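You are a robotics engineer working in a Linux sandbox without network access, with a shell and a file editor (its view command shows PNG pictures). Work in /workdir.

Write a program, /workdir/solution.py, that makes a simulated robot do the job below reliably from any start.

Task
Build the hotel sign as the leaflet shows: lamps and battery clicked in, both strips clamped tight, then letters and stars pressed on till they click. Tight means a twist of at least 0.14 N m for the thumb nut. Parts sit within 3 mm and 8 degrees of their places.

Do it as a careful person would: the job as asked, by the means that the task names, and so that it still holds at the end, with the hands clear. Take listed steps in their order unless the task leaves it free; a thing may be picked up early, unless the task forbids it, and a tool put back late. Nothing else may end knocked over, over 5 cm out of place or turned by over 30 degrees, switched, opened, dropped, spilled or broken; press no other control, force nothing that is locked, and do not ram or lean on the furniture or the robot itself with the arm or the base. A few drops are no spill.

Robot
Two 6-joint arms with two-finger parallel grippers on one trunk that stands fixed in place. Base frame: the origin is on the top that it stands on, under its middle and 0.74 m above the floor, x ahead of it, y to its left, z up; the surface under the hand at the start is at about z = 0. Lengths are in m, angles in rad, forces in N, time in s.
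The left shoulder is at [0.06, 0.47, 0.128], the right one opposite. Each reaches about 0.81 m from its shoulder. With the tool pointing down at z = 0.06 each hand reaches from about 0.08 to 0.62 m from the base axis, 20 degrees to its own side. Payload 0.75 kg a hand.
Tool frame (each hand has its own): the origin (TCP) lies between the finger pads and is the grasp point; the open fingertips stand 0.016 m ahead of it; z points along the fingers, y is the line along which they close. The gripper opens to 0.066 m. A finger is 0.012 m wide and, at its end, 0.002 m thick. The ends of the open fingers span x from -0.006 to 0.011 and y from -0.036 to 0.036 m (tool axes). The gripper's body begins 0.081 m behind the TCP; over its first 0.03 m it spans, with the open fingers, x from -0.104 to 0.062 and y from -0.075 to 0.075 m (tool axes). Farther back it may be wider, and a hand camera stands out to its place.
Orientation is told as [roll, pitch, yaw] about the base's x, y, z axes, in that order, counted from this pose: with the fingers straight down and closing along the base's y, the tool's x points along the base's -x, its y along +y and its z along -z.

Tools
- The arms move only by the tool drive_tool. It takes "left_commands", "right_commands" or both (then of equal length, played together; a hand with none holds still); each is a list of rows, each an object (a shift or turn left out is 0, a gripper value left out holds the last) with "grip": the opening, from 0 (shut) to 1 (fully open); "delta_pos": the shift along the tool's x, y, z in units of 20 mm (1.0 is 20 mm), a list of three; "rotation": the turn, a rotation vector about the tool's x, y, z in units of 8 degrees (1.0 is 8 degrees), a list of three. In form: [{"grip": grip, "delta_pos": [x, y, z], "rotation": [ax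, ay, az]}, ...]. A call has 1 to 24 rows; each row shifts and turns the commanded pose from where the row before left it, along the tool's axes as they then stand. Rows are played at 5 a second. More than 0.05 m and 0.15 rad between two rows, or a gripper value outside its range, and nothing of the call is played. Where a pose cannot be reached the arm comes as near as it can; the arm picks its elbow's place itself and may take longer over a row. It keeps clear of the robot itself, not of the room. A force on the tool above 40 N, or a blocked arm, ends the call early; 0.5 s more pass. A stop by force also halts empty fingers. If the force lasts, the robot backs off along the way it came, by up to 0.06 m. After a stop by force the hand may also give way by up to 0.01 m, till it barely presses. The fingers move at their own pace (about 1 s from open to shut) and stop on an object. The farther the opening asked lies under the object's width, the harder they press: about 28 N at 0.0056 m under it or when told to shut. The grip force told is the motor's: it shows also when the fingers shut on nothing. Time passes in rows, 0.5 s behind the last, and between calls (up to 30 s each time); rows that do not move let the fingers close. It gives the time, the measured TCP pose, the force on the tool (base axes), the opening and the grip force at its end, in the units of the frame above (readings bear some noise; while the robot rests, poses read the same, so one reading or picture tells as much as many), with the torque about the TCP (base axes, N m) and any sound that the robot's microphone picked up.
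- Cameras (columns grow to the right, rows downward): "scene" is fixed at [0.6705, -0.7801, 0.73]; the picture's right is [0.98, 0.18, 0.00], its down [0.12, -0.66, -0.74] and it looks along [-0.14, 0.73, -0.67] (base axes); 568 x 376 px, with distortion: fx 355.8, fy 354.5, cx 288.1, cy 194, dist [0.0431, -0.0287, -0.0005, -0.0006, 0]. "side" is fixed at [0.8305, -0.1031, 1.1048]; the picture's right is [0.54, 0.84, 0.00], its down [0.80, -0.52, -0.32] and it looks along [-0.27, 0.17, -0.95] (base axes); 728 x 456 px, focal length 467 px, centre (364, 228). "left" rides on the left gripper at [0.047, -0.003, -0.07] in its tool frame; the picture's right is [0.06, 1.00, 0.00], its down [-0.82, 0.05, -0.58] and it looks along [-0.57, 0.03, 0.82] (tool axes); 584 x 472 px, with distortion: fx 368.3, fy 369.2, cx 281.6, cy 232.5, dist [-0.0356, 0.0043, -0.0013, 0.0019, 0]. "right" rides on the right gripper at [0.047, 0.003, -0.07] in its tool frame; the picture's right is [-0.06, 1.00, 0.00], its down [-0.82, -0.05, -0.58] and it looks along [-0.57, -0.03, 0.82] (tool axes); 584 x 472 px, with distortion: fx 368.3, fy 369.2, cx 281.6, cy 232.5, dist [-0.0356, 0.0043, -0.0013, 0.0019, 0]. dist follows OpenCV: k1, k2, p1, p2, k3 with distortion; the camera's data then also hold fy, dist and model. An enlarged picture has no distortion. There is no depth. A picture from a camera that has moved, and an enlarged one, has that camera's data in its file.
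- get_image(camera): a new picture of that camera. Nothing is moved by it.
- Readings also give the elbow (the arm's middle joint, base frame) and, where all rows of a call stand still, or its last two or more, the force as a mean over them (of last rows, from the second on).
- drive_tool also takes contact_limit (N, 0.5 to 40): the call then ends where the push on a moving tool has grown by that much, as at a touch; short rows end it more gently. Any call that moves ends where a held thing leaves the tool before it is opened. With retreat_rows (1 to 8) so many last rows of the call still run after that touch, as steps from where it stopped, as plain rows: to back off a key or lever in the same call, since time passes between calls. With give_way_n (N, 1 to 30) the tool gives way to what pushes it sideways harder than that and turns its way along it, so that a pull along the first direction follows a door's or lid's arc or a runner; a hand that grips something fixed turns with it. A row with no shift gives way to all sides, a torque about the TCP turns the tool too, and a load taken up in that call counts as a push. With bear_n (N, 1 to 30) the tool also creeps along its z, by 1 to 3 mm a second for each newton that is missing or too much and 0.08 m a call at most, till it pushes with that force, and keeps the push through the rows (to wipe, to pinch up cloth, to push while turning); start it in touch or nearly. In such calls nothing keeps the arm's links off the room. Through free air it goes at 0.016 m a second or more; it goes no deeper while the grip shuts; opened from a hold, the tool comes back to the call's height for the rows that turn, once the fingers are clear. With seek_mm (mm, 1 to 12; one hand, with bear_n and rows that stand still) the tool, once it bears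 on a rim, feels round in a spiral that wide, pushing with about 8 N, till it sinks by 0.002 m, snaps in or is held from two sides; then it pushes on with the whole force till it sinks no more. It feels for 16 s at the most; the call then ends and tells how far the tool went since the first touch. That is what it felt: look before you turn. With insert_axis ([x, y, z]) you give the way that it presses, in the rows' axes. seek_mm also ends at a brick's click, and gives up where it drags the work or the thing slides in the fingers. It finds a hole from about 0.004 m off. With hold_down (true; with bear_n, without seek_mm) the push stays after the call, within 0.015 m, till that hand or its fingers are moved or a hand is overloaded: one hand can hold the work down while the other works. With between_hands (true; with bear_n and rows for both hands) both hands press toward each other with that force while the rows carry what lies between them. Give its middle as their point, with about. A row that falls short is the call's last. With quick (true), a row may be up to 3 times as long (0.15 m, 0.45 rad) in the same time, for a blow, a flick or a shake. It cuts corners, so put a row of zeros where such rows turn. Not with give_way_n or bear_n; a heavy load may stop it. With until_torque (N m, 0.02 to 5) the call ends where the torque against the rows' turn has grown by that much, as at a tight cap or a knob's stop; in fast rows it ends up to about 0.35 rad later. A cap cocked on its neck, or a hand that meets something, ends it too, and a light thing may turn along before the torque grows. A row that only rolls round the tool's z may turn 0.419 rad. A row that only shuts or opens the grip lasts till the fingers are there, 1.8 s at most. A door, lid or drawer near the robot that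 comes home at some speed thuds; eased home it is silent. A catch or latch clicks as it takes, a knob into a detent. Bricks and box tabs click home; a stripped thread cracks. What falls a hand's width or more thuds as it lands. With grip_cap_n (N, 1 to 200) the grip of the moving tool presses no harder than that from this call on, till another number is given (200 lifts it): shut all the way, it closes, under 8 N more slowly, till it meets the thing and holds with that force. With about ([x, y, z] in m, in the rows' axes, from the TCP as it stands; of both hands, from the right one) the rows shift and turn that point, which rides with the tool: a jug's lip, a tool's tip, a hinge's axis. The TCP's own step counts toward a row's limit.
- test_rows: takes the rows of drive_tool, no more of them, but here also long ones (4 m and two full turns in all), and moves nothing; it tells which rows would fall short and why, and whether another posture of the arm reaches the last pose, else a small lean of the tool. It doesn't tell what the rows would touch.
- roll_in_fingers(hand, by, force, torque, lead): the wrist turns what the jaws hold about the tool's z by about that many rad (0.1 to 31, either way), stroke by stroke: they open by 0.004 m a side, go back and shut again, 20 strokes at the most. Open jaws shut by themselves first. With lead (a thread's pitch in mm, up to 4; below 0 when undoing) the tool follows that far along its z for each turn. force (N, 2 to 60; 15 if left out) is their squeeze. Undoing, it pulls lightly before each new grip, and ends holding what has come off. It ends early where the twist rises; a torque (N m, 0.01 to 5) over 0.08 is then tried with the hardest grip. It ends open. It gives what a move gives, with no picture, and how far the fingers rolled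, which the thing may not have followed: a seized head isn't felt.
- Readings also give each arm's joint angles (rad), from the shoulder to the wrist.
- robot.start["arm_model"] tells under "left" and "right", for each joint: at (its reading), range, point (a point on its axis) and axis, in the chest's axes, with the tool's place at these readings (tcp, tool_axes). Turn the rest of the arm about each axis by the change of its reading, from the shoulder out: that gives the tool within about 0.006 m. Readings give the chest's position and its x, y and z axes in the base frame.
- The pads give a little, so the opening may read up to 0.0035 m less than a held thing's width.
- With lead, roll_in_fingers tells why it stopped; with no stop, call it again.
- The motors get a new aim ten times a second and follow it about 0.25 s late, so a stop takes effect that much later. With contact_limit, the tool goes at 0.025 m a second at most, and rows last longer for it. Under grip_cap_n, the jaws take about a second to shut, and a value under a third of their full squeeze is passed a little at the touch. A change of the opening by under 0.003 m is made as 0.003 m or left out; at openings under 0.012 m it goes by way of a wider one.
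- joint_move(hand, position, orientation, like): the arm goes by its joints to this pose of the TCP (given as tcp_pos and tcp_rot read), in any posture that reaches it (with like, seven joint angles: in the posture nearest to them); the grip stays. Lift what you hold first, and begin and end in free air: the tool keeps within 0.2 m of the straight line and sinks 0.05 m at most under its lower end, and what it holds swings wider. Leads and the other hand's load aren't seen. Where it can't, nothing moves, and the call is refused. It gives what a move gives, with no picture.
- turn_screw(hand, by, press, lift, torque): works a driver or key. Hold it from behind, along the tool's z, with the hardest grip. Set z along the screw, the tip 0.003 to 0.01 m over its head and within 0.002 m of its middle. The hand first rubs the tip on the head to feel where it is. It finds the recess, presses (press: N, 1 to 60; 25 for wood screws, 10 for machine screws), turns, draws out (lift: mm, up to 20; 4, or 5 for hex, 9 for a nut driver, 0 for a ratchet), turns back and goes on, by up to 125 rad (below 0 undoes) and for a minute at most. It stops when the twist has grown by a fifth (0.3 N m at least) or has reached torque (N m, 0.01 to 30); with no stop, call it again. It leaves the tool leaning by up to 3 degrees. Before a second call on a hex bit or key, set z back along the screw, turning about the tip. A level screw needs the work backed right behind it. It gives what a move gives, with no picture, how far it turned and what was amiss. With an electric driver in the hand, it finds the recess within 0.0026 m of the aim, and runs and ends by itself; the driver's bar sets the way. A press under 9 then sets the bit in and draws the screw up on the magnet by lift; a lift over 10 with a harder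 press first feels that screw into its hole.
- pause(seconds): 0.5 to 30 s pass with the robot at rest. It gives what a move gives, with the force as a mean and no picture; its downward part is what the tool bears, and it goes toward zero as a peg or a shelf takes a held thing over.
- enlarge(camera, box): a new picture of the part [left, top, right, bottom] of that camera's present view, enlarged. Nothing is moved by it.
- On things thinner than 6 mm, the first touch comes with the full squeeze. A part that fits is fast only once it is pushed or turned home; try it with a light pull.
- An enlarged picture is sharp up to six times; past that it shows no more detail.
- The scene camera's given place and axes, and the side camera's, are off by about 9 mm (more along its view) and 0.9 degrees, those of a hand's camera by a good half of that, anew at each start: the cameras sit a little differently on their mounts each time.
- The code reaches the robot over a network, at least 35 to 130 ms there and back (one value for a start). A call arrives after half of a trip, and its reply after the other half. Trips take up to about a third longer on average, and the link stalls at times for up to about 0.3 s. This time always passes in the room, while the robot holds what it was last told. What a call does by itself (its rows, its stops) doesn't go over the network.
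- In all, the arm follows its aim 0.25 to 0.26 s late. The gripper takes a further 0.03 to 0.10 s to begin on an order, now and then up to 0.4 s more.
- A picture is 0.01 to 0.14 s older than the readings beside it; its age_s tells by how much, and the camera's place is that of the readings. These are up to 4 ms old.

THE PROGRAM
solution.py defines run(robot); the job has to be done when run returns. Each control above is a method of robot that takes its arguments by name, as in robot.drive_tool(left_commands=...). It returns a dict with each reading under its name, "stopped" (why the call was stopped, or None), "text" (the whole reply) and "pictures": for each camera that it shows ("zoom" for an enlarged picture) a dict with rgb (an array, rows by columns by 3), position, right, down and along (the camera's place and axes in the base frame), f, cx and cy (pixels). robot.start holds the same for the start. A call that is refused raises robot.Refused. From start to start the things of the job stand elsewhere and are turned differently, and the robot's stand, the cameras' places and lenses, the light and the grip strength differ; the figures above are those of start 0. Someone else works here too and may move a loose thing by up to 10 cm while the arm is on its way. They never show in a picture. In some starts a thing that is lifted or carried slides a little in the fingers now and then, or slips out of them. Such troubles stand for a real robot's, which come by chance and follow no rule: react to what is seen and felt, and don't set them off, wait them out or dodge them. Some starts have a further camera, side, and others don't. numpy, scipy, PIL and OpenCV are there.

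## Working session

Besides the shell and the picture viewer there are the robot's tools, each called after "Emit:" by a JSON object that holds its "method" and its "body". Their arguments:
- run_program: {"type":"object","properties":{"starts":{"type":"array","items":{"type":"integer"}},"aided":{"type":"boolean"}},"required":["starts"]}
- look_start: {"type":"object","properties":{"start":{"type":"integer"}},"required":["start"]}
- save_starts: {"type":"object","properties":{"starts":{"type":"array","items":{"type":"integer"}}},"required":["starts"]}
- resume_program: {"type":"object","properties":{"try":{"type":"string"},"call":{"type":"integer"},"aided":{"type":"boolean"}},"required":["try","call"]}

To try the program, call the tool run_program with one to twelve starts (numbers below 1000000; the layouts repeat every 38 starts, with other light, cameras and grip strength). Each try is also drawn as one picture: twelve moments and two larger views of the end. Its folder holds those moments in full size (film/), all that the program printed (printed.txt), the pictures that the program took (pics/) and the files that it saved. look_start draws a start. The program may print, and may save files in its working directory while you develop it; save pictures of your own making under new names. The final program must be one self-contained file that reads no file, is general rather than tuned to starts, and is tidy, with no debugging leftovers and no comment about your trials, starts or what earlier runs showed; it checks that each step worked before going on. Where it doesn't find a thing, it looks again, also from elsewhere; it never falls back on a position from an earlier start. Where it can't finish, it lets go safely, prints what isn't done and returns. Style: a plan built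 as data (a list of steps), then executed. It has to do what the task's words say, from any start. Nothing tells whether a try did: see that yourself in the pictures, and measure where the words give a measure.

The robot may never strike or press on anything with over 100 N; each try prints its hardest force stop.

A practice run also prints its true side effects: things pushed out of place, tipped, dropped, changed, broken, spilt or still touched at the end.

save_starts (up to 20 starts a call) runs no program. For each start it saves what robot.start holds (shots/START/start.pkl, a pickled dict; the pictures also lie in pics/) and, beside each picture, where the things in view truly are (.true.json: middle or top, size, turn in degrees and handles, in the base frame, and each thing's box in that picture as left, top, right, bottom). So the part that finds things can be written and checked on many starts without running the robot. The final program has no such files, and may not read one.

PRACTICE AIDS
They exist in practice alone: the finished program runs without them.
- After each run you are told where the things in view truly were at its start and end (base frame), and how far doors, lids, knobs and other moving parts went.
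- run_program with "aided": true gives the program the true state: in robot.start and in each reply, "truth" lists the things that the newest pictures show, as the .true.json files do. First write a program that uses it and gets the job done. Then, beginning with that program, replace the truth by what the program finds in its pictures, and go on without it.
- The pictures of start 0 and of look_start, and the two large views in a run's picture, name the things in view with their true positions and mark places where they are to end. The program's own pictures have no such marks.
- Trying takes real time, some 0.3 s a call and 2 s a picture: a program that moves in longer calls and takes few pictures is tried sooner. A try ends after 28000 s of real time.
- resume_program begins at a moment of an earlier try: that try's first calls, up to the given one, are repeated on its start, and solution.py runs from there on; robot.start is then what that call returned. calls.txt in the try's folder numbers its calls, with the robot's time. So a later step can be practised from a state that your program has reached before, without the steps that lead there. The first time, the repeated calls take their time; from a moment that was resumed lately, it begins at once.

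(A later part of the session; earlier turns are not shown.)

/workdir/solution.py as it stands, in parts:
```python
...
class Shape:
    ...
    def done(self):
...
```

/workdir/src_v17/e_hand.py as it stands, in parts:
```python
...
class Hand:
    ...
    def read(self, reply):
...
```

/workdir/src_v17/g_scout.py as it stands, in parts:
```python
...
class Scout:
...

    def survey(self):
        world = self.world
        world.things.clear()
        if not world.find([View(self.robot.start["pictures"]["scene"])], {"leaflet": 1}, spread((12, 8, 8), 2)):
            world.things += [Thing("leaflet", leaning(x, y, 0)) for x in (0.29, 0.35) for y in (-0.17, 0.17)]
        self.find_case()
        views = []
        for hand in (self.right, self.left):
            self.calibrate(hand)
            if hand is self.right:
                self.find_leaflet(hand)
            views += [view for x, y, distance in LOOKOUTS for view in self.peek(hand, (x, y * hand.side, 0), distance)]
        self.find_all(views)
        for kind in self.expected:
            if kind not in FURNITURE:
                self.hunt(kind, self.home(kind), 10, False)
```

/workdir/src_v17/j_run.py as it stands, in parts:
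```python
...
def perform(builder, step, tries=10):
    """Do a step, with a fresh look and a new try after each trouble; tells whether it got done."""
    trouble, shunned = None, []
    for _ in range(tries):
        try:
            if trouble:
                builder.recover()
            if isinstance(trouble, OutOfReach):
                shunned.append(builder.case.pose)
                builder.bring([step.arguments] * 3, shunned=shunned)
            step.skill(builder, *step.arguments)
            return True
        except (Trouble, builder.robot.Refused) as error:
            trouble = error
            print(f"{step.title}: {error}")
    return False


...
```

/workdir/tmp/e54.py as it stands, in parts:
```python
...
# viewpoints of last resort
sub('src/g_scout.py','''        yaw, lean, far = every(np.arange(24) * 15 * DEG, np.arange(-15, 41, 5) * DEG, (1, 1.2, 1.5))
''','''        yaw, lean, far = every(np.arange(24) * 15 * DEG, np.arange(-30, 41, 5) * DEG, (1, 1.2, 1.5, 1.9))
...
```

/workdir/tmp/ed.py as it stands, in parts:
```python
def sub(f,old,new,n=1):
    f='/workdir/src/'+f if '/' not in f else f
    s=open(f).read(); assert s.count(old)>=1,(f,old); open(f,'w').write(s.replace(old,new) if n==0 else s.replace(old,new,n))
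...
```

```bash
cd /workdir && cat src/e_hand.py; sed -n 135,453p src/h_plan.py | grep -n '#\|"""' | cut -c1-150
```

```text
# ---------------------------------------------------------------- arms

OPEN, CLEAR = 66 * MM, 0.075
JOINTS = [0, 1, 3, 4, 5, 6]
LOW = np.array([-3.0, -1.0, 0.16, -3.0, 0.25, -3.0])
HIGH = np.array([3.0, 1.39, 2.5, 3.0, 2.17, 3.0])
STRETCHED = 0.52  # With the elbow straighter than this, small steps up or down come out as leaps.
STIFFNESS, FRICTION = np.array([80.0, 230, 400, 25, 100, 8]), 8.0
CREEP = np.array([[0, 0, -4.7, 0, 0.5, 0], [0, 0, 6.1, 2.2, 3.5, 2.8], [0, 0, -1.3, -1.0, -0.9, -1.2]]) * 0.001
SLACK = np.array([[-2, -45, -10, -2, -4, -3], [2, -6, 2, 2, 4, 3]]) * 0.001


def tool_at(tip, yaw, lean=0.0):
    """The tool's frame with the fingertips at tip; a lean above 0 swings the camera overhead."""
    R = rz(yaw) @ DOWN @ ry(lean)
    return frame(R, np.asarray(tip, float) - R @ TIP)


def above(T, height):
    """The tool drawn back from T: straight up at first, then along its fingers."""
    return shifted(T, UP * height - max(height - 0.03, 0) * T[..., :3, 2] * (1, 1, 0))


def hovering(T, point):
    """The tool drawn back from T to the height for travelling, with this point still in its camera's view."""
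    T = above(T, CLEAR)
    ahead, way = max(apply(inv(T), point)[0] - 0.01, 0), T[:3, 0] * (1, 1, 0)
    return shifted(T, ahead * way / (way @ way))


def gripper_points():
    """Points on the shut gripper, the finger that each rides on, and the margin that it stands for."""
    rows = []
    for z in (15.5, 11, 6, 0, -7, -15, -25, -38, -52, -66):
        back = 15.5 - z
        for x in np.linspace(-1.1 - 0.34 * back, 9.2 + 0.2 * back, 3):
            rows += [(x, k * (2.2 + 0.39 * back), z, k, (back > 12) + 2 * (back > 35)) for k in (-1, 1)]
    rows += [(x, 0, 15.5, k, 0) for x in (-1.1, 9.2) for k in (-1, 1)]
    rows += [(x, y, -81, 0, 4) for x in np.linspace(-104, 62, 8) for y in np.linspace(-75, 75, 7)]
    rows += [(x, y, -58, 0, 3) for x in (40, 52, 64) for y in (-22, -8, 8, 22)]
    rows = np.array(rows)
    return rows[:, :3] * MM, rows[:, 3:4], rows[:, 4].astype(int)


GRIPPER = gripper_points()


class Hand:
    """An arm. q is what its joints read, aim what they were told, and error what has to be
    added to q to give the tool's true pose; lag is how far they stay behind going down and up."""

    def __init__(self, robot, name):
        self.robot, self.name = robot, name
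        model, picture = robot.start["arm_model"][name], robot.start["pictures"][name]
        point, chest = np.array(model["point"]), UP * robot.start["chest position"][2]
        self.shoulder = point[1] + chest
        self.links = norm(point[3] - point[1]), norm(point[5] - point[3]), norm(model["tcp"] - point[5])
        q = self.ik(frame(np.array(model["tool_axes"]).T, model["tcp"] + chest))
        self.zero = q - np.array(model["at"])[JOINTS] * self.signs(q, model)
        self.sign = self.signs(q, model)
        self.heard = ""
        self.read(robot.start)
        self.aim, self.way, self.synced = self.q.copy(), np.zeros(6), False
        self.lag = SLACK.copy()
        self.error, self.side = np.zeros(6), np.sign(self.shoulder[1])
        self.load, self.hold, self.held, self.support, self.parked = None, None, 0.0, 0.0, False
        self.mount = self.find_mount(picture)

    def signs(self, q, model):
        axes = self.jacobian(q)[3:].T @ self.fk(q)[:3, :3].T
        return np.sign((axes * np.array(model["axis"])[JOINTS]).sum(1))

    def find_mount(self, picture):
        """The camera's true place on the gripper, from where the fingers show in its picture."""
        told = inv(self.tcp) @ View.told(picture)
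        view = View(picture, told)
        view.rgb = 16 * np.sqrt(np.maximum(view.rgb, 0))
        fit = view.track(finger_shape(self.width / MM), np.eye(4), carry(spread(6, 0.35), inv(told)))
        return inv(fit.pose) @ told

    def read(self, reply):
        name = self.name
        self.reply = reply
        turn = Rotation.from_euler("xyz", reply[name + "_tcp_rot"]).as_matrix()
        self.tcp = frame(turn @ DOWN, reply[name + "_tcp_pos"])
        self.q = self.zero + self.sign * np.array(reply[name + "_joint angles"])[JOINTS]
        self.width = reply[name + "_width"]
        self.force = np.array(reply.get(name + "_mean force", reply[name + "_force"]))
        self.torque = reply[name + "_moment"][2]
        self.heard += reply.get("heard", "")

    # kinematics

    def ik(self, T, bent=0.0):
        a, b, c = self.links
        x, y, z = np.moveaxis(T[..., :3, 3] - c * T[..., :3, 2] - self.shoulder, -1, 0)
        waist, out = np.arctan2(y, x), np.hypot(x, y)
        elbow = np.arccos(np.clip((out ** 2 + z ** 2 - a * a - b * b) / (2 * a * b), -1, math.cos(bent)))
        shoulder = np.arctan2(out, z) - np.arctan2(b * np.sin(elbow), a + b * np.cos(elbow))
        M = ry(-shoulder - elbow) @ rz(-waist) @ T[..., :3, :3]
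        return stack(waist, shoulder, elbow, np.arctan2(M[..., 1, 2], M[..., 0, 2]),
                     np.arccos(np.clip(M[..., 2, 2], -1, 1)), np.arctan2(M[..., 2, 1], -M[..., 2, 0]))

    def fk(self, q):
        a, b, c = self.links
        q = np.moveaxis(q, -1, 0)
        upper = rz(q[0]) @ ry(q[1])
        fore = upper @ ry(q[2])
        R = fore @ rz(q[3]) @ ry(q[4]) @ rz(q[5])
        return frame(R, self.shoulder + a * upper[..., 2] + b * fore[..., 2] + c * R[..., 2])

    def spheres(self, q):
        """Middles and radii of spheres that enclose the arm's links."""
        upper = rz(q[..., 0]) @ ry(q[..., 1])
        elbow = self.shoulder + self.links[0] * upper[..., 2]
        knee = self.shoulder + 0.3 * (upper @ ry(-math.atan2(0.06, 0.3)))[..., 2]
        wrist = elbow + self.links[1] * (upper @ ry(q[..., 2]))[..., 2]
        tool = self.fk(q)
        chain = ((self.shoulder, knee, np.linspace(0.4, 1, 11), 0.034), (knee, elbow, (0.5, 1), 0.05),
                 (elbow, wrist, (0.08, 0.16), 0.045), (elbow, wrist, np.linspace(0.25, 1, 10), 0.036),
                 (wrist, tool[..., :3, 3], (0.15, 0.3, 0.45), 0.04))
        middles = [a + t * (b - a) for a, b, steps, _ in chain for t in steps]
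        return np.stack(middles, -2), np.array([r for _, _, steps, r in chain for _ in steps])

    def jacobian(self, q):
        T = self.fk(q)
        return np.array([offset(T, moved) / 1e-5 for moved in self.fk(q + 1e-5 * np.eye(6))]).T

    def joints_for(self, T):
        return np.clip(self.ik(T, LOW[2] + self.error[2]) - self.error, LOW, HIGH)

    def strain(self, T):
        """How badly a pose suits the arm: 0 at ease, about 1 nearly stretched, infinite out of reach."""
        exact = self.ik(T)
        q = exact - self.error
        room = np.minimum(np.minimum(q - LOW, HIGH - q).min(-1), exact[..., 2] - 0.15)
        cost = 3 * np.maximum(0.9 - exact[..., 2], 0) ** 2 + 6 * np.maximum(STRETCHED - exact[..., 2], 0)
        return np.where(room > 0, cost + 8 * np.maximum(0.12 - room, 0), np.inf)

    @property
    def pose(self):
        return self.fk(self.q + self.error)

    @property
    def tip(self):
        return apply(self.pose, TIP)

    # moving

    def jump(self, q):
        """Go by the joints; this also sets anew what they were told. Left to itself, the arm may take
        a roundabout way when the wrist has far to roll, so then it is led."""
        if abs(q[5] - self.aim[5]) > 2.8 and self.play([q])["stopped"]:
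            return self.reply
        T, way = self.fk(q), np.where(q == self.aim, self.way, np.sign(q - self.aim))
        reading = np.zeros(7)
        reading[JOINTS] = (q - self.zero) * self.sign
        turn = Rotation.from_matrix(T[:3, :3] @ DOWN).as_euler("xyz")
        try:
            self.read(self.robot.joint_move(hand=self.name, position=T[:3, 3].tolist(),
                                            orientation=turn.tolist(), like=reading.tolist()))
        except self.robot.Refused:
            return self.play([q])
        self.aim, self.way, self.synced = q.copy(), way, not self.reply["stopped"]
        return self.reply

    def play(self, aims, grip=None, **options):
        """Send the joints through these aims, in as many rows as that takes."""
        rows, last = [], self.aim
        for aim in aims:
            most = 0.4 if np.array_equal(aim[:5], last[:5]) else 0.13
            for count in range(1, 200):
                poses = self.fk(np.linspace(last, aim, count + 1))
                steps = np.array(list(map(offset, poses, poses[1:])))
                if (np.linalg.norm(steps.reshape(-1, 2, 3), axis=2) < (0.04, most)).all() \
                        and np.abs(aim - last).max() < 0.4 * count:
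                    break
            for step in steps:
                step = (step / np.repeat([0.02, 8 * DEG], 3)).round(6).tolist()
                rows.append({"delta_pos": step[:3], "rotation": step[3:]})
                if grip is not None:
                    rows[-1]["grip"] = float(np.clip(grip / OPEN, 0, 1))
            self.way = np.where(np.abs(aim - last) > 0.0005, np.sign(aim - last), self.way)
            last = aim
        self.aim = np.array(last)
        for i in range(0, len(rows), 24):
            self.read(self.robot.drive_tool(**{self.name + "_commands": rows[i:i + 24]}, **options))
            if self.reply["stopped"]:
                self.aim, self.synced = self.q + self.lag.mean(0), False
                break
        return self.reply

    def glide(self, *poses, step=0.03, grip=None):
        """Move the tool along straight lines through these poses, making up for the joints' friction."""
        before, path = self.q, [self.q]
        for start, end in zip((self.pose,) + poses, poses):
            d = offset(start, end)
            count = math.ceil(max(norm(d[:3]) / step, norm(d[3:]) / 0.1) - 1e-6)
            path += [self.joints_for(start @ nudge(d * (i + 1) / count)) for i in range(count)]
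        aims, lag = [], self.aim - self.q
        for a, b in zip(path, path[1:]):
            lag = np.where(np.abs(b - a) * len(path) < 0.001, lag, np.where(b > a, self.lag[1], self.lag[0]))
            aims.append(b + lag)
        self.play(aims, grip)
        moved = self.q[1] - before[1]
        if self.synced and abs(moved) > 0.003 and moved * (path[-1] - path[-2])[1] > 0:
            way = int(moved > 0)
            self.lag[way, 1] += 0.5 * np.clip(self.aim[1] - self.q[1] - self.lag[way, 1], -0.008, 0.008)

    def levers(self, point):
        """How each joint shifts a point that rides with the tool, and turns the tool (base axes)."""
        J, T = self.jacobian(self.q + self.error), self.pose
        turn = T[:3, :3] @ J[3:]
        return np.vstack([T[:3, :3] @ J[:3] - skew(point - T[:3, 3]) @ turn, turn])

    def inch(self, point, shift, turn=0.0):
        """Shift a point that rides with the tool and turn the tool about the upright, by the wrist and,
        for height, the elbow: waist and shoulder stick too much for small steps, so they are left at rest."""
        ways = [0, 1, 2, 5] if abs(shift[2]) > 2 * MM else [0, 1, 5]
        step, lag = np.zeros(6), self.aim - self.q
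        step[-len(ways):] = np.linalg.solve(self.levers(point)[ways, -len(ways):], np.r_[shift, 0, 0, turn][ways])
        creep = CREEP[0] + CREEP[1] * np.sign(step) + CREEP[2] * self.way + 0.37 * lag
        lag = np.where(np.abs(step) > 0.001, creep, lag)
        aim = self.q + step + np.r_[self.lag.mean(0)[:2], lag[2:]]
        return self.play([aim, aim])

    def sink(self, point, depth):
        """Lower a point that rides with the tool by the shoulder alone; so it keeps to one arc, whatever it meets."""
        step, aims = -depth / self.levers(point)[2, 1], np.tile(self.aim, (3, 1))
        aims[:, 1] = self.q[1] + self.lag[int(step > 0), 1] + (0, step, step)
        return self.play(aims)

    def rub(self, wrist):
        """Send the wrist's first two joints through these angles while the shoulder bears down lightly."""
        aims = np.tile(self.aim, (len(wrist), 1))
        aims[:, 1], aims[:, 3:5] = self.q[1] + self.lag[1, 1] + 0.009, wrist
        return self.play(aims)

    def bear(self, point, force, turn):
        """Tell the joints what it takes to meet this force at a point that rides with the tool, and to turn
        the tool about that point. A part of the force goes into the big joints' friction and spares the wrist."""
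        J, share = self.levers(point), np.repeat([1, max(1 - FRICTION / norm(force), 0)], 3)
        aim = self.q + self.lag.mean(0) + np.linalg.solve(J, np.r_[0, 0, 0, turn]) - J[:3].T @ force * share / STIFFNESS
        count = math.ceil(norm(offset(self.fk(self.aim), self.fk(aim))[:3]) / 0.01)
        return self.play(list(np.linspace(self.aim, aim, count + 1)[1:]) + [aim] * 3)

    def roll(self, angle, point, **options):
        """Turn the last joint to this angle; the wrist keeps this point of the tool in its place."""
        aims = np.tile(self.aim, (2 + int(abs(angle - self.aim[5]) / 0.125), 1))
        aims[:, 5] = np.linspace(self.aim[5], angle, len(aims))
        swing = apply(self.fk(aims), [point])[:, 0] - apply(self.fk(self.aim), point)
        aims[:, 3:5] -= np.linalg.solve(self.levers(apply(self.pose, point))[:2, 3:5], swing.T[:2]).T
        return self.play(list(aims[1:]) + [aims[-1]] * 2, **options)

    def grip(self, opening):
        self.play([self.aim], opening)

    def spread(self):
        if self.width < OPEN - 4 * MM:
            self.grip(OPEN)

    def look(self):
        reply = self.robot.get_image(camera=self.name)
        self.heard += reply.get("heard", "")
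        view = View(reply["pictures"][self.name], self.pose @ self.mount)
        front, back, heel, ridge = np.array(FINGER) + (0, self.width / MM / 2, 0)
        outline = np.array([ridge + (ridge - front) * 0.6, front, back, heel + (heel - back) * 0.5])
        for k in (-1, 1):
            uv, side = view.pixels(outline * (MM, k * MM, MM), self.pose), view.c[0] + k * 2000
            cv2.fillPoly(view.free, [np.round(np.vstack([uv, (side, 2000), (side, uv[0, 1])])).astype(np.int32)], 0)
        view.free = cv2.erode(view.free, np.ones((5, 5)))
        return view


class Calibration:
    """Learns the errors of both arms' joints from their views of the case, which lies level."""

    def __init__(self, hands):
        self.state, self.doubt, self.known = np.zeros(15), np.zeros((15, 15)), False
        self.part = {hand: slice(6 * i, 6 * i + 6) for i, hand in enumerate(hands)}
        self.last = {hand: hand.q for hand in hands}
        for hand, own in self.part.items():
            hand.error = self.state[own]
            J = hand.jacobian(hand.ik(tool_at((0.42, 0.55 * hand.shoulder[1], 0.05), 0)))[:3]
            self.doubt[own, own] = np.linalg.inv(np.eye(6) / (3 * DEG) ** 2 + J.T @ J / (6 * MM) ** 2)

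    def learn(self, hand, view, fit, moved):
        """Take in one fit of the case, set the view's camera right and return the case's pose."""
        seen, own = inv(view.camera) @ fit.pose, self.part[hand]
        self.doubt[own, own] += np.eye(6) * (0.0008 + 0.004 * norm(hand.q - self.last[hand])) ** 2
        self.doubt[12:, 12:] += np.diag(moved * np.array([MM, MM, DEG / 3])) ** 2
        self.last[hand], noise = hand.q, 6 * fit.cov + spread(0.3, 0.15)

        def miss(x):
            return offset(hand.fk(hand.q + x[own]) @ hand.mount @ seen, flat(x[12], x[13], 0, x[14]))

        for fresh in (not self.known, True):
            start, doubt = self.state.copy(), self.doubt.copy()
            if fresh:
                start[12:], doubt[12:], doubt[:, 12:] = np.r_[fit.pose[:2, 3], yaw_of(fit.pose)], 0, 0
                doubt[12:, 12:] = np.diag([0.1, 0.1, 1.0]) ** 2
            x = start
            for _ in range(3):
                r = miss(x)
                H = np.array([(miss(x + 1e-5 * e) - r) / 1e-5 for e in np.eye(15)]).T
                r = r + H @ (start - x)
                S = np.linalg.inv(H @ doubt @ H.T + noise)
                x = start - doubt @ H.T @ S @ r
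            if r @ S @ r < 25:
                self.state[:], self.doubt, self.known = x, doubt - doubt @ H.T @ S @ H @ doubt, True
                break
        view.camera = hand.pose @ hand.mount
        return view.camera @ seen

    def unsure(self, hand, T):
        """Covariance of the pose T of a thing at rest as this hand's camera will find it."""
        J, own = hand.jacobian(hand.q + hand.error), self.part[hand]
        return carry(J @ self.doubt[own, own] @ J.T, inv(hand.pose) @ T)
21:    """Weighs grips, places to put a thing down on its way, and places for the case."""
35:        """Poses of the tool for taking a thing, with their openings, widths and costs."""
62:        """Costs of setting a thing in with these holds, for each way round that it fits. Holds that are
63:        only planned come out a little otherwise, and a low camera is bad for pressing."""
78:        """Level places within the working area that have this much room round them."""
90:        """Those of these poses at which a thing would stand firmly, each raised to what bears it there."""
101:        """Level poses on the table or a board where a hand may put a thing down."""
112:        """Poses in which a thing may be put down higher up: a strip on its rails, anything on the case."""
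125:        """Poses on its side, or upside down, for a thing that can't be righted in one go, and what
126:        it costs to go on from each: that takes a grip that leans far over."""
143:        """Poses in which a hand may put a thing down, and what it costs to go on from each to the seat."""
159:        """The best way on with one of these holds: its cost, the hold's index, the pose to bring the
160:        thing to, and the turn in its seat, which is None if that pose is only a rest."""
194:        """The best start for bringing a thing to its seat: hand, pose of the tool and opening."""
206:        """Joint angles that turn the upright tool about a nut, as far as it is free to, and their cost."""
215:    # the case
223:        """How close the case comes to other things at these places: 0 with room round it, 40 and more touching."""
231:        """How hard it is to set these parts in with the case at each of these places."""
255:        """Drags of the case that lead, in a few of them, to where these jobs are easier, best first.
256:        The jobs of later on count too, as the case is easier to shift than to turn."""
301:        """The best drag that a hand can really make: hand, hold, width and the poses of the case; or None."""
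```

```bash
cd /workdir && grep -n '#\|"""' src/b_shape.py src/c_view.py | cut -c1-170; cat src/[a-m]_*.py > tmp/clean.py; python3 - <<'E'
import ast,re,collections
src=open('/workdir/tmp/clean.py').read()
t=ast.parse(src)
words=collections.Counter(re.findall(r'[A-Za-z_]\w*',src))
defs=[]
for n in ast.walk(t):
    if isinstance(n,(ast.FunctionDef,ast.ClassDef)): defs.append(n.name)
for n in t.body:
    if isinstance(n,ast.Assign):
        defs+=[m.id for tg in n.targets for m in ast.walk(tg) if isinstance(m,ast.Name)]
    if isinstance(n,(ast.Import,ast.ImportFrom)): defs+=[(a.asname or a.name) for a in n.names]
print('used once only:',[d for d in defs if words[d]<2 and not d.startswith('__')])
for f in ast.walk(t):
    if isinstance(f,ast.FunctionDef):
        st={m.id for m in ast.walk(f) if isinstance(m,ast.Name) and isinstance(m.ctx,ast.Store)}|{a.arg for a in f.args.args}
        ld={m.id for m in ast.walk(f) if isinstance(m,ast.Name) and isinstance(m.ctx,ast.Load)}
        u=st-ld-{'_','self'}
        if u: print('unused local',f.name,u)
attrs=collections.Counter((m.attr,type(m.ctx).__name__) for m in ast.walk(t) if isinstance(m,ast.Attribute))
print('attrs only stored:',[a for (a,c) in attrs if c=='Store' and (a,'Load') not in attrs])
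print(len(src.split('\n')),'lines; open/pickle/truth:',re.findall(r'\bopen\(|pickle|truth|imwrite|savez',src))
E
```

```text
src/b_shape.py:2:# ---------------------------------------------------------------- shapes
src/b_shape.py:4:# How the colour changes from outside an edge to inside it; ANY takes every change.
src/b_shape.py:37:    """The edges of a thing made of upright prisms and flat prints. It is drawn in mm,
src/b_shape.py:38:    with outlines running counter-clockwise and holes clockwise."""
src/b_shape.py:84:        """Add another shape at T. What is in group -1 or 1 has some play, together with the rest of that group."""
src/b_shape.py:114:        """Indices, expected colour changes and weights of the edge points that an eye sees."""
src/c_view.py:2:# ---------------------------------------------------------------- pictures
src/c_view.py:8:    """A pose found in a picture, its covariance, the share of the thing's edges that were in
src/c_view.py:9:    view, and the share of these that were found (support). Evidence also grows with their number."""
src/c_view.py:17:    """A picture without distortion, its camera's frame, and a mask of what may be used."""
src/c_view.py:67:        """The edge points of a shape at pose T that show: group, pixel, inward normal,
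src/c_view.py:68:        expected colour change, weight, and how a change of pose moves each along its normal."""
src/c_view.py:85:        """Strength of the expected edge at whole pixels up to reach along each normal."""
src/c_view.py:95:        """Distance along each normal to the likeliest edge, and how clear that edge is (0 to 1)."""
src/c_view.py:105:        """Refine the pose T of a shape by its edges; mean and cov tell what is known beforehand."""
src/c_view.py:126:        """The poses among many drawn from cov whose edges agree best with the picture."""
src/c_view.py:158:        """The best fit of a shape that is known to lie within cov of the pose T."""
src/c_view.py:174:    """A picture as seen square onto a plane, for finding outlines that lie in or near that plane."""
src/c_view.py:193:        """How clear an edge is near each cell, for 24 directions of its inward normal."""
src/c_view.py:213:        """Scores and poses of the best places for a shape, turned by lie, whose level at this height is the plane."""
used once only: []
attrs only stored: []
2558 lines; open/pickle/truth: []
```

```bash
cd /workdir && export PYTHONPATH=$PYTHONPATH:.:tmp && cat > tmp/e58.py <<'E'
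from ed import *
sub('src/j_run.py','''    """Do a step, with a fresh look and a new try after each trouble; tells whether it got done."""
''','''    """Do a step, with a fresh look and a new try after each trouble; tells whether it got done.
    A fit or a search that breaks down counts as trouble, too."""
''')
sub('src/j_run.py',"except (Trouble, builder.robot.Refused) as error:","except (Trouble, builder.robot.Refused, ArithmeticError, LookupError, ValueError, cv2.error) as error:")
sub('src/g_scout.py','''    def survey(self):
        world = self.world
''','''    def survey(self):
        """Find everything. If the scene camera doesn't show the leaflet, the arms keep clear of the whole
        near side of the table till a hand's camera has found it."""
        world = self.world
''')
E
python3 tmp/e58.py && cp -r src src_v18 && cat src/[a-m]_*.py > solution.py && python3 -m py_compile solution.py && awk 'length>120' solution.py | wc -l && wc -l solution.py && md5sum solution.py && cp solution.py final_v18.py && tail -28 solution.py
```

```text
0
2560 solution.py
1da9e878386cf60cb1612c54eed9e68c  solution.py
def perform(builder, step, tries=10):
    """Do a step, with a fresh look and a new try after each trouble; tells whether it got done.
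    A fit or a search that breaks down counts as trouble, too."""
    trouble, shunned = None, []
    for _ in range(tries):
        try:
            if trouble:
                builder.recover()
            if isinstance(trouble, OutOfReach):
                shunned.append(builder.case.pose)
                builder.bring([step.arguments] * 3, shunned=shunned)
            step.skill(builder, *step.arguments)
            return True
        except (Trouble, builder.robot.Refused, ArithmeticError, LookupError, ValueError, cv2.error) as error:
            trouble = error
            print(f"{step.title}: {error}")
    return False


def run(robot):
    builder, plan = Builder(robot), make_plan()
    for k, step in enumerate(plan):
        if not perform(builder, step):
            print("Not done:", "; ".join(s.title for s in plan[k:-1]))
            perform(builder, Step("let go", Builder.recover, ()), 2)
            perform(builder, plan[-1], 2)
            return
    print("The sign is built.")
```

Emit:
{"method": "run_program", "body": {"starts": [86,89,90,95,97,101,104,105]}}

```text
start 86: the program ran to its end; ended at 1383 s after 1026 calls; force stops 0; side effects: none; picture: runs/040_start86/film.png
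truly, at the start (base frame, m): light box case middle [0.545, -0.125, 0.024], turned -37.0 degrees; letter strip middle [0.53, -0.443, 0.022], turned 180.0 degrees; star strip middle [0.53, -0.525, 0.022], turned 180.0 degrees; clamp bar middle [0.46, -0.379, 0.02], turned 90.0 degrees; clamp bar middle [0.46, -0.327, 0.02], turned 90.0 degrees; lamp module middle [0.414, 0.093, 0.013], turned 87.0 degrees; lamp module middle [0.373, 0.227, 0.011], turned 123.0 degrees; lamp module middle [0.388, 0.297, 0.013], turned -134.0 degrees; lamp module middle [0.515, 0.315, 0.013], turned -69.0 degrees; battery pack middle [0.585, -0.355, 0.014], turned 90.0 degrees; thumb nut middle [0.65, -0.38, 0.013], turned 90.0 degrees; thumb nut middle [0.65, -0.328, 0.013], turned 90.0 degrees; h-shaped letter middle [0.567, 0.317, 0.013], turned 160.0 degrees; o-shaped letter middle [0.512, 0.109, 0.013], turned 124.0 degrees; t-shaped letter middle [0.643, 0.313, 0.013], turned 45.0 degrees; e-shaped letter middle [0.438, 0.172, 0.013], turned -6.0 degrees
truly, at the end (base frame, m): light box case middle [0.394, -0.092, 0.024], turned -80.0 degrees; letter strip middle [0.359, -0.098, 0.028], turned -80.0 degrees; star strip middle [0.428, -0.085, 0.028], turned -80.0 degrees; clamp bar middle [0.371, 0.037, 0.031], turned 100.0 degrees; clamp bar middle [0.416, -0.22, 0.031], turned -80.0 degrees; lamp module middle [0.423, -0.056, 0.013], turned 100.0 degrees; lamp module middle [0.372, -0.173, 0.013], turned -80.0 degrees; lamp module middle [0.359, -0.098, 0.013], turned 100.0 degrees; lamp module middle [0.346, -0.023, 0.013], turned 100.0 degrees; battery pack middle [0.439, -0.147, 0.014], turned 100.0 degrees; thumb nut middle [0.371, 0.037, 0.042], turned 126.0 degrees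; thumb nut middle [0.416, -0.221, 0.042], turned -55.0 degrees; h-shaped letter middle [0.344, -0.007, 0.034], turned -80.0 degrees; o-shaped letter middle [0.352, -0.053, 0.034], turned 100.0 degrees; t-shaped letter middle [0.359, -0.098, 0.034], turned -80.0 degrees; e-shaped letter middle [0.367, -0.143, 0.034], turned -80.0 degrees
The thumb nut is tight; the wrist read a twist of 0.37 N m.
The thumb nut is tight; the wrist read a twist of 0.35 N m.
press on the T: the T has slid in the fingers
The sign is built.

start 89: the program ran to its end; ended at 1304 s after 987 calls; force stops 0; side effects: none; picture: runs/040_start89/film.png
truly, at the start (base frame, m): light box case middle [0.528, 0.001, 0.024], turned -5.0 degrees; letter strip middle [0.53, -0.343, 0.022], turned 180.0 degrees; star strip middle [0.53, -0.425, 0.022], turned 180.0 degrees; clamp bar middle [0.46, -0.279, 0.02], turned 90.0 degrees; clamp bar middle [0.46, -0.227, 0.02], turned 90.0 degrees; lamp module middle [0.478, 0.176, 0.013], turned -73.0 degrees; lamp module middle [0.397, 0.317, 0.013], turned -34.0 degrees; lamp module middle [0.425, 0.405, 0.013], turned -39.0 degrees; lamp module middle [0.504, 0.406, 0.013], turned -70.0 degrees; battery pack middle [0.593, -0.232, 0.014], turned -27.0 degrees; thumb nut middle [0.545, -0.293, 0.013], turned 13.0 degrees; thumb nut middle [0.65, -0.228, 0.013], turned 90.0 degrees; h-shaped letter middle [0.567, 0.295, 0.013], turned 90.0 degrees; o-shaped letter middle [0.62, 0.236, 0.013], turned -177.0 degrees; t-shaped letter middle [0.671, 0.412, 0.013], turned 89.0 degrees; e-shaped letter middle [0.631, 0.173, 0.013], turned 70.0 degrees
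truly, at the end (base frame, m): light box case middle [0.421, 0.005, 0.024], turned -97.0 degrees; letter strip middle [0.386, 0.009, 0.028], turned -97.0 degrees; star strip middle [0.455, 0.0, 0.028], turned -97.0 degrees; clamp bar middle [0.437, 0.135, 0.031], turned 83.0 degrees; clamp bar middle [0.405, -0.126, 0.031], turned -97.0 degrees; lamp module middle [0.459, 0.03, 0.013], turned -97.0 degrees; lamp module middle [0.377, -0.066, 0.013], turned -97.0 degrees; lamp module middle [0.395, 0.085, 0.013], turned 82.0 degrees; lamp module middle [0.386, 0.009, 0.013], turned -97.0 degrees; battery pack middle [0.448, -0.061, 0.014], turned -97.0 degrees; thumb nut middle [0.437, 0.135, 0.042], turned -49.0 degrees; thumb nut middle [0.405, -0.125, 0.042], turned 127.0 degrees; h-shaped letter middle [0.397, 0.1, 0.034], turned 83.0 degrees; o-shaped letter middle [0.391, 0.054, 0.034], turned 83.0 degrees; t-shaped letter middle [0.386, 0.009, 0.034], turned -97.0 degrees; e-shaped letter middle [0.38, -0.037, 0.034], turned -97.0 degrees
The thumb nut is tight; the wrist read a twist of 0.43 N m.
The thumb nut is tight; the wrist read a twist of 0.40 N m.
The sign is built.

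start 90: the program ran to its end; ended at 1440 s after 1068 calls; force stops 0; side effects: none; picture: runs/040_start90/film.png
truly, at the start (base frame, m): light box case middle [0.476, -0.113, 0.024], turned -174.0 degrees; letter strip middle [0.5, -0.391, 0.022], turned -179.0 degrees; star strip middle [0.502, -0.473, 0.022], turned -179.0 degrees; clamp bar middle [0.43, -0.328, 0.02], turned 91.0 degrees; clamp bar middle [0.429, -0.276, 0.02], turned 91.0 degrees; lamp module middle [0.44, 0.194, 0.013], turned 20.0 degrees; lamp module middle [0.297, 0.349, 0.007], turned 112.0 degrees; lamp module middle [0.42, 0.348, 0.013], turned 121.0 degrees; lamp module middle [0.359, 0.249, 0.013], turned 139.0 degrees; battery pack middle [0.539, -0.276, 0.014], turned -40.0 degrees; thumb nut middle [0.55, -0.332, 0.013], turned 26.0 degrees; thumb nut middle [0.619, -0.274, 0.013], turned 91.0 degrees; h-shaped letter middle [0.613, 0.267, 0.013], turned -75.0 degrees; o-shaped letter middle [0.476, 0.362, 0.013], turned -176.0 degrees; t-shaped letter middle [0.601, 0.338, 0.013], turned 118.0 degrees; e-shaped letter middle [0.412, 0.142, 0.013], turned 105.0 degrees
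truly, at the end (base frame, m): light box case middle [0.388, -0.034, 0.024], turned -89.0 degrees; letter strip middle [0.353, -0.035, 0.028], turned -89.0 degrees; star strip middle [0.423, -0.034, 0.028], turned -89.0 degrees; clamp bar middle [0.39, -0.166, 0.031], turned -89.0 degrees; clamp bar middle [0.387, 0.096, 0.031], turned -89.0 degrees; lamp module middle [0.354, -0.111, 0.013], turned 90.0 degrees; lamp module middle [0.352, 0.041, 0.013], turned -89.0 degrees; lamp module middle [0.353, -0.035, 0.013], turned 91.0 degrees; lamp module middle [0.423, -0.004, 0.013], turned -89.0 degrees; battery pack middle [0.424, -0.096, 0.014], turned 91.0 degrees; thumb nut middle [0.387, 0.097, 0.042], turned 146.0 degrees; thumb nut middle [0.39, -0.165, 0.042], turned 35.0 degrees; h-shaped letter middle [0.352, 0.057, 0.034], turned 91.0 degrees; o-shaped letter middle [0.353, 0.011, 0.034], turned -89.0 degrees; t-shaped letter middle [0.353, -0.035, 0.034], turned -90.0 degrees; e-shaped letter middle [0.354, -0.081, 0.034], turned -90.0 degrees
tighten that nut: the case can't be made out
tighten that nut: the case can't be made out
tighten that nut: the case can't be made out
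tighten that nut: the case can't be made out
tighten that nut: the case can't be made out
tighten that nut: the case can't be made out
tighten that nut: the case can't be made out
The thumb nut is tight; the wrist read a twist of 0.47 N m.
The thumb nut is tight; the wrist read a twist of 0.44 N m.
The sign is built.

start 95: the program ran to its end; ended at 1297 s after 974 calls; force stops 0; side effects: none; picture: runs/040_start95/film.png
truly, at the start (base frame, m): light box case middle [0.551, -0.044, 0.024], turned 97.0 degrees; letter strip middle [0.53, -0.343, 0.022], turned 180.0 degrees; star strip middle [0.53, -0.425, 0.022], turned 180.0 degrees; clamp bar middle [0.46, -0.279, 0.02], turned 90.0 degrees; clamp bar middle [0.46, -0.227, 0.02], turned 90.0 degrees; lamp module middle [0.382, 0.19, 0.013], turned 48.0 degrees; lamp module middle [0.403, 0.365, 0.013], turned 35.0 degrees; lamp module middle [0.381, 0.412, 0.013], turned 11.0 degrees; lamp module middle [0.354, 0.294, 0.007], turned -132.0 degrees; battery pack middle [0.566, -0.28, 0.014], turned 157.0 degrees; thumb nut middle [0.675, -0.287, 0.013], turned -153.0 degrees; thumb nut middle [0.666, -0.235, 0.013], turned -20.0 degrees; h-shaped letter middle [0.567, 0.295, 0.013], turned 90.0 degrees; o-shaped letter middle [0.681, 0.169, 0.012], turned 63.0 degrees; t-shaped letter middle [0.604, 0.385, 0.013], turned -173.0 degrees; e-shaped letter middle [0.687, 0.286, 0.012], turned 161.0 degrees
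truly, at the end (base frame, m): light box case middle [0.378, 0.007, 0.024], turned 98.0 degrees; letter strip middle [0.413, 0.012, 0.028], turned 98.0 degrees; star strip middle [0.344, 0.003, 0.028], turned 98.0 degrees; clamp bar middle [0.397, -0.122, 0.031], turned 98.0 degrees; clamp bar middle [0.36, 0.137, 0.031], turned 98.0 degrees; lamp module middle [0.423, -0.063, 0.013], turned 98.0 degrees; lamp module middle [0.413, 0.012, 0.013], turned 98.0 degrees; lamp module middle [0.402, 0.088, 0.013], turned 98.0 degrees; lamp module middle [0.348, -0.027, 0.013], turned -82.0 degrees; battery pack middle [0.335, 0.064, 0.014], turned 98.0 degrees; thumb nut middle [0.397, -0.122, 0.042], turned -56.0 degrees; thumb nut middle [0.36, 0.137, 0.042], turned -7.0 degrees; h-shaped letter middle [0.426, -0.079, 0.034], turned 98.0 degrees; o-shaped letter middle [0.42, -0.033, 0.034], turned -82.0 degrees; t-shaped letter middle [0.413, 0.012, 0.034], turned 98.0 degrees; e-shaped letter middle [0.407, 0.058, 0.034], turned 98.0 degrees
The thumb nut is tight; the wrist read a twist of 0.34 N m.
The thumb nut is tight; the wrist read a twist of 0.39 N m.
The sign is built.

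start 97: the program ran to its end; ended at 1533 s after 1104 calls; force stops 0; side effects: none; picture: runs/040_start97/film.png
truly, at the start (base frame, m): light box case middle [0.472, -0.131, 0.024], turned 67.0 degrees; letter strip middle [0.543, -0.442, 0.022], turned -179.0 degrees; star strip middle [0.545, -0.524, 0.022], turned -179.0 degrees; clamp bar middle [0.472, -0.379, 0.02], turned 91.0 degrees; clamp bar middle [0.471, -0.328, 0.02], turned 91.0 degrees; lamp module middle [0.547, 0.06, 0.011], turned 139.0 degrees; lamp module middle [0.509, 0.191, 0.013], turned 167.0 degrees; lamp module middle [0.446, 0.27, 0.013], turned -51.0 degrees; lamp module middle [0.385, 0.329, 0.011], turned -102.0 degrees; battery pack middle [0.596, -0.353, 0.014], turned 91.0 degrees; thumb nut middle [0.662, -0.376, 0.013], turned 91.0 degrees; thumb nut middle [0.661, -0.324, 0.013], turned 91.0 degrees; h-shaped letter middle [0.567, 0.195, 0.013], turned 90.0 degrees; o-shaped letter middle [0.427, 0.181, 0.013], turned -166.0 degrees; t-shaped letter middle [0.663, 0.249, 0.013], turned 102.0 degrees; e-shaped letter middle [0.408, 0.091, 0.013], turned -127.0 degrees
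truly, at the end (base frame, m): light box case middle [0.418, -0.085, 0.024], turned 102.0 degrees; letter strip middle [0.452, -0.078, 0.028], turned 101.0 degrees; star strip middle [0.383, -0.092, 0.028], turned 102.0 degrees; clamp bar middle [0.391, 0.044, 0.031], turned 102.0 degrees; clamp bar middle [0.443, -0.213, 0.031], turned 102.0 degrees; lamp module middle [0.389, -0.121, 0.013], turned 102.0 degrees; lamp module middle [0.437, -0.004, 0.013], turned 102.0 degrees; lamp module middle [0.452, -0.078, 0.013], turned 102.0 degrees; lamp module middle [0.467, -0.153, 0.013], turned 102.0 degrees; battery pack middle [0.371, -0.031, 0.014], turned 101.0 degrees; thumb nut middle [0.391, 0.043, 0.042], turned -172.0 degrees; thumb nut middle [0.444, -0.213, 0.042], turned -178.0 degrees; h-shaped letter middle [0.471, -0.168, 0.034], turned -79.0 degrees; o-shaped letter middle [0.461, -0.123, 0.034], turned -79.0 degrees; t-shaped letter middle [0.452, -0.078, 0.034], turned 101.0 degrees; e-shaped letter middle [0.443, -0.033, 0.034], turned 101.0 degrees
put on a thumb nut: the nut isn't where it was
The thumb nut is tight; the wrist read a twist of 0.44 N m.
The thumb nut is tight; the wrist read a twist of 0.37 N m.
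press on the star: the star has slipped
The sign is built.

start 101: the program ran to its end; ended at 1293 s after 937 calls; force stops 0; side effects: none; picture: runs/040_start101/film.png
truly, at the start (base frame, m): light box case middle [0.453, -0.04, 0.024], turned 24.0 degrees; letter strip middle [0.48, -0.393, 0.022], turned 180.0 degrees; star strip middle [0.48, -0.475, 0.022], turned 180.0 degrees; clamp bar middle [0.41, -0.329, 0.02], turned 90.0 degrees; clamp bar middle [0.41, -0.277, 0.02], turned 90.0 degrees; lamp module middle [0.358, 0.13, 0.013], turned 151.0 degrees; lamp module middle [0.319, 0.332, 0.01], turned 76.0 degrees; lamp module middle [0.371, 0.302, 0.013], turned -175.0 degrees; lamp module middle [0.304, 0.241, 0.007], turned 4.0 degrees; battery pack middle [0.535, -0.305, 0.014], turned 90.0 degrees; thumb nut middle [0.629, -0.324, 0.013], turned -104.0 degrees; thumb nut middle [0.6, -0.278, 0.013], turned 90.0 degrees; h-shaped letter middle [0.517, 0.245, 0.013], turned 90.0 degrees; o-shaped letter middle [0.64, 0.377, 0.011], turned -73.0 degrees; t-shaped letter middle [0.566, 0.318, 0.013], turned -113.0 degrees; e-shaped letter middle [0.574, 0.128, 0.013], turned 68.0 degrees
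truly, at the end (base frame, m): light box case middle [0.362, -0.035, 0.024], turned 98.0 degrees; letter strip middle [0.397, -0.03, 0.028], turned 98.0 degrees; star strip middle [0.328, -0.04, 0.028], turned 98.0 degrees; clamp bar middle [0.344, 0.095, 0.031], turned 99.0 degrees; clamp bar middle [0.381, -0.164, 0.031], turned 98.0 degrees; lamp module middle [0.397, -0.03, 0.013], turned -82.0 degrees; lamp module middle [0.332, -0.07, 0.013], turned -82.0 degrees; lamp module middle [0.407, -0.105, 0.013], turned -82.0 degrees; lamp module middle [0.387, 0.045, 0.013], turned 98.0 degrees; battery pack middle [0.319, 0.021, 0.014], turned 98.0 degrees; thumb nut middle [0.344, 0.095, 0.042], turned -65.0 degrees; thumb nut middle [0.381, -0.165, 0.042], turned 125.0 degrees; h-shaped letter middle [0.41, -0.121, 0.034], turned 98.0 degrees; o-shaped letter middle [0.404, -0.075, 0.034], turned -82.0 degrees; t-shaped letter middle [0.397, -0.03, 0.034], turned 98.0 degrees; e-shaped letter middle [0.391, 0.016, 0.034], turned 99.0 degrees
The thumb nut is tight; the wrist read a twist of 0.43 N m.
The thumb nut is tight; the wrist read a twist of 0.32 N m.
press on the L: the L has slid in the fingers
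The sign is built.

start 104: the program ran to its end; ended at 1460 s after 1124 calls; force stops 0; side effects: none; picture: runs/040_start104/film.png
truly, at the start (base frame, m): light box case middle [0.525, -0.114, 0.024], turned 150.0 degrees; letter strip middle [0.53, -0.443, 0.022], turned 180.0 degrees; star strip middle [0.53, -0.525, 0.022], turned 180.0 degrees; clamp bar middle [0.46, -0.379, 0.02], turned 90.0 degrees; clamp bar middle [0.498, -0.332, 0.02], turned 82.0 degrees; lamp module middle [0.4, 0.134, 0.013], turned -112.0 degrees; lamp module middle [0.39, 0.213, 0.013], turned 0.0 degrees; lamp module middle [0.434, 0.269, 0.013], turned -110.0 degrees; lamp module middle [0.492, 0.275, 0.013], turned 90.0 degrees; battery pack middle [0.585, -0.355, 0.014], turned 90.0 degrees; thumb nut middle [0.65, -0.38, 0.013], turned 90.0 degrees; thumb nut middle [0.65, -0.328, 0.013], turned 90.0 degrees; h-shaped letter middle [0.567, 0.195, 0.013], turned 90.0 degrees; o-shaped letter middle [0.626, 0.076, 0.013], turned -91.0 degrees; t-shaped letter middle [0.627, 0.261, 0.013], turned -167.0 degrees; e-shaped letter middle [0.556, 0.097, 0.013], turned -136.0 degrees
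truly, at the end (base frame, m): light box case middle [0.508, -0.168, 0.024], turned 150.0 degrees; letter strip middle [0.525, -0.137, 0.028], turned 150.0 degrees; star strip middle [0.49, -0.198, 0.028], turned 150.0 degrees; clamp bar middle [0.394, -0.103, 0.031], turned 150.0 degrees; clamp bar middle [0.622, -0.233, 0.031], turned 151.0 degrees; lamp module middle [0.517, -0.213, 0.013], turned -29.0 degrees; lamp module middle [0.525, -0.137, 0.013], turned -30.0 degrees; lamp module middle [0.459, -0.1, 0.013], turned -29.0 degrees; lamp module middle [0.591, -0.175, 0.013], turned 150.0 degrees; battery pack middle [0.437, -0.168, 0.014], turned 150.0 degrees; thumb nut middle [0.622, -0.233, 0.042], turned -179.0 degrees; thumb nut middle [0.394, -0.103, 0.042], turned 173.0 degrees; h-shaped letter middle [0.605, -0.183, 0.034], turned -29.0 degrees; o-shaped letter middle [0.565, -0.16, 0.034], turned 150.0 degrees; t-shaped letter middle [0.525, -0.137, 0.034], turned 150.0 degrees; e-shaped letter middle [0.485, -0.114, 0.034], turned 150.0 degrees
click in a lamp: the lamp has slipped
The thumb nut is tight; the wrist read a twist of 0.34 N m.
The thumb nut is tight; the wrist read a twist of 0.38 N m.
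The sign is built.

start 105: the program ran to its end; ended at 1357 s after 1081 calls; force stops 0; side effects: none; picture: runs/040_start105/film.png
truly, at the start (base frame, m): light box case middle [0.557, -0.033, 0.024], turned -52.0 degrees; letter strip middle [0.53, -0.343, 0.022], turned 180.0 degrees; star strip middle [0.53, -0.425, 0.022], turned 180.0 degrees; clamp bar middle [0.46, -0.279, 0.02], turned 90.0 degrees; clamp bar middle [0.46, -0.227, 0.02], turned 90.0 degrees; lamp module middle [0.661, 0.263, 0.013], turned -153.0 degrees; lamp module middle [0.392, 0.309, 0.013], turned -97.0 degrees; lamp module middle [0.456, 0.355, 0.013], turned 165.0 degrees; lamp module middle [0.382, 0.423, 0.012], turned -127.0 degrees; battery pack middle [0.564, -0.235, 0.014], turned 14.0 degrees; thumb nut middle [0.65, -0.28, 0.013], turned 90.0 degrees; thumb nut middle [0.65, -0.228, 0.013], turned 90.0 degrees; h-shaped letter middle [0.567, 0.295, 0.013], turned 90.0 degrees; o-shaped letter middle [0.642, 0.215, 0.013], turned 90.0 degrees; t-shaped letter middle [0.629, 0.349, 0.013], turned 161.0 degrees; e-shaped letter middle [0.481, 0.233, 0.013], turned 104.0 degrees
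truly, at the end (base frame, m): light box case middle [0.421, 0.0, 0.024], turned -105.0 degrees; letter strip middle [0.387, 0.01, 0.028], turned -105.0 degrees; star strip middle [0.454, -0.01, 0.028], turned -106.0 degrees; clamp bar middle [0.455, 0.127, 0.031], turned 74.0 degrees; clamp bar middle [0.386, -0.126, 0.031], turned -105.0 degrees; lamp module middle [0.462, 0.02, 0.013], turned 74.0 degrees; lamp module middle [0.387, 0.01, 0.013], turned -105.0 degrees; lamp module middle [0.366, -0.064, 0.013], turned 74.0 degrees; lamp module middle [0.407, 0.083, 0.013], turned -106.0 degrees; battery pack middle [0.438, -0.069, 0.014], turned -105.0 degrees; thumb nut middle [0.386, -0.126, 0.042], turned 166.0 degrees; thumb nut middle [0.455, 0.127, 0.042], turned 164.0 degrees; h-shaped letter middle [0.412, 0.098, 0.034], turned -105.0 degrees; o-shaped letter middle [0.4, 0.054, 0.034], turned 75.0 degrees; t-shaped letter middle [0.387, 0.01, 0.034], turned -106.0 degrees; e-shaped letter middle [0.375, -0.035, 0.034], turned -105.0 degrees
click in a lamp: the lamp isn't where it was
The thumb nut is tight; the wrist read a twist of 0.42 N m.
The thumb nut is tight; the wrist read a twist of 0.37 N m.
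The sign is built.
```

```bash
cd /workdir && export PYTHONPATH=$PYTHONPATH:.:tmp && cat tmp/ends.py && python3 tmp/ends.py runs/040_start*; ls runs/040_start90 runs/040_start90/pics | head -20; ls runs/040_start90/pics | wc -l; grep -n "get_image" runs/040_start90/calls.txt | wc -l; head -5 runs/040_start90/calls.txt | cut -c1-250; cat runs/040_start90/printed.txt
```

```text
import cv2,glob,sys,numpy as np
ims=[]
for d in sys.argv[1:]:
    fs=sorted(glob.glob(d+'/pics/*.png'),key=lambda f:int(f.split('/')[-1].split('_')[0]))
    a=cv2.imread(fs[-1]); f=cv2.imread(sorted(glob.glob(d+'/film/*.png'))[-1])
    r=((f[...,2].astype(int)-f[...,1])>90)&(f[...,1]<80); r[:f.shape[0]//3]=0
    n,l,st,c=cv2.connectedComponentsWithStats(cv2.dilate(r.astype(np.uint8),np.ones((7,7)))); k=1+st[1:,4].argmax(); x,y=c[k].astype(int)
    f=cv2.copyMakeBorder(f,80,80,80,80,0)[y+20:y+140,x:x+160]; f=cv2.resize(f,(480,360),interpolation=cv2.INTER_CUBIC)
    im=np.hstack([f,cv2.resize(a,(445,360))]); cv2.putText(im,d[5:],(5,20),0,0.7,(0,255,255),2); ims.append(im)
ims+=[0*ims[0]]*(len(ims)%2)
cv2.imwrite('tmp/o.png',np.vstack([np.hstack(ims[i:i+2]) for i in range(0,len(ims),2)]))
runs/040_start90:
calls.txt
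film
film.png
pics
printed.txt
solution.py

runs/040_start90/pics:
000_left.json
000_left.png
000_right.json
000_right.png
000_scene.json
000_scene.png
000_side.json
000_side.png
003_right.json
003_right.png
006_right.json
722
357
1 2.7 s joint_move
2 4.5 s joint_move
3 4.6 s get_image
4 8.7 s joint_move
5 8.8 s get_image
tighten that nut: the case can't be made out
tighten that nut: the case can't be made out
tighten that nut: the case can't be made out
tighten that nut: the case can't be made out
tighten that nut: the case can't be made out
tighten that nut: the case can't be made out
tighten that nut: the case can't be made out
The thumb nut is tight; the wrist read a twist of 0.47 N m.
The thumb nut is tight; the wrist read a twist of 0.44 N m.
The sign is built.
```

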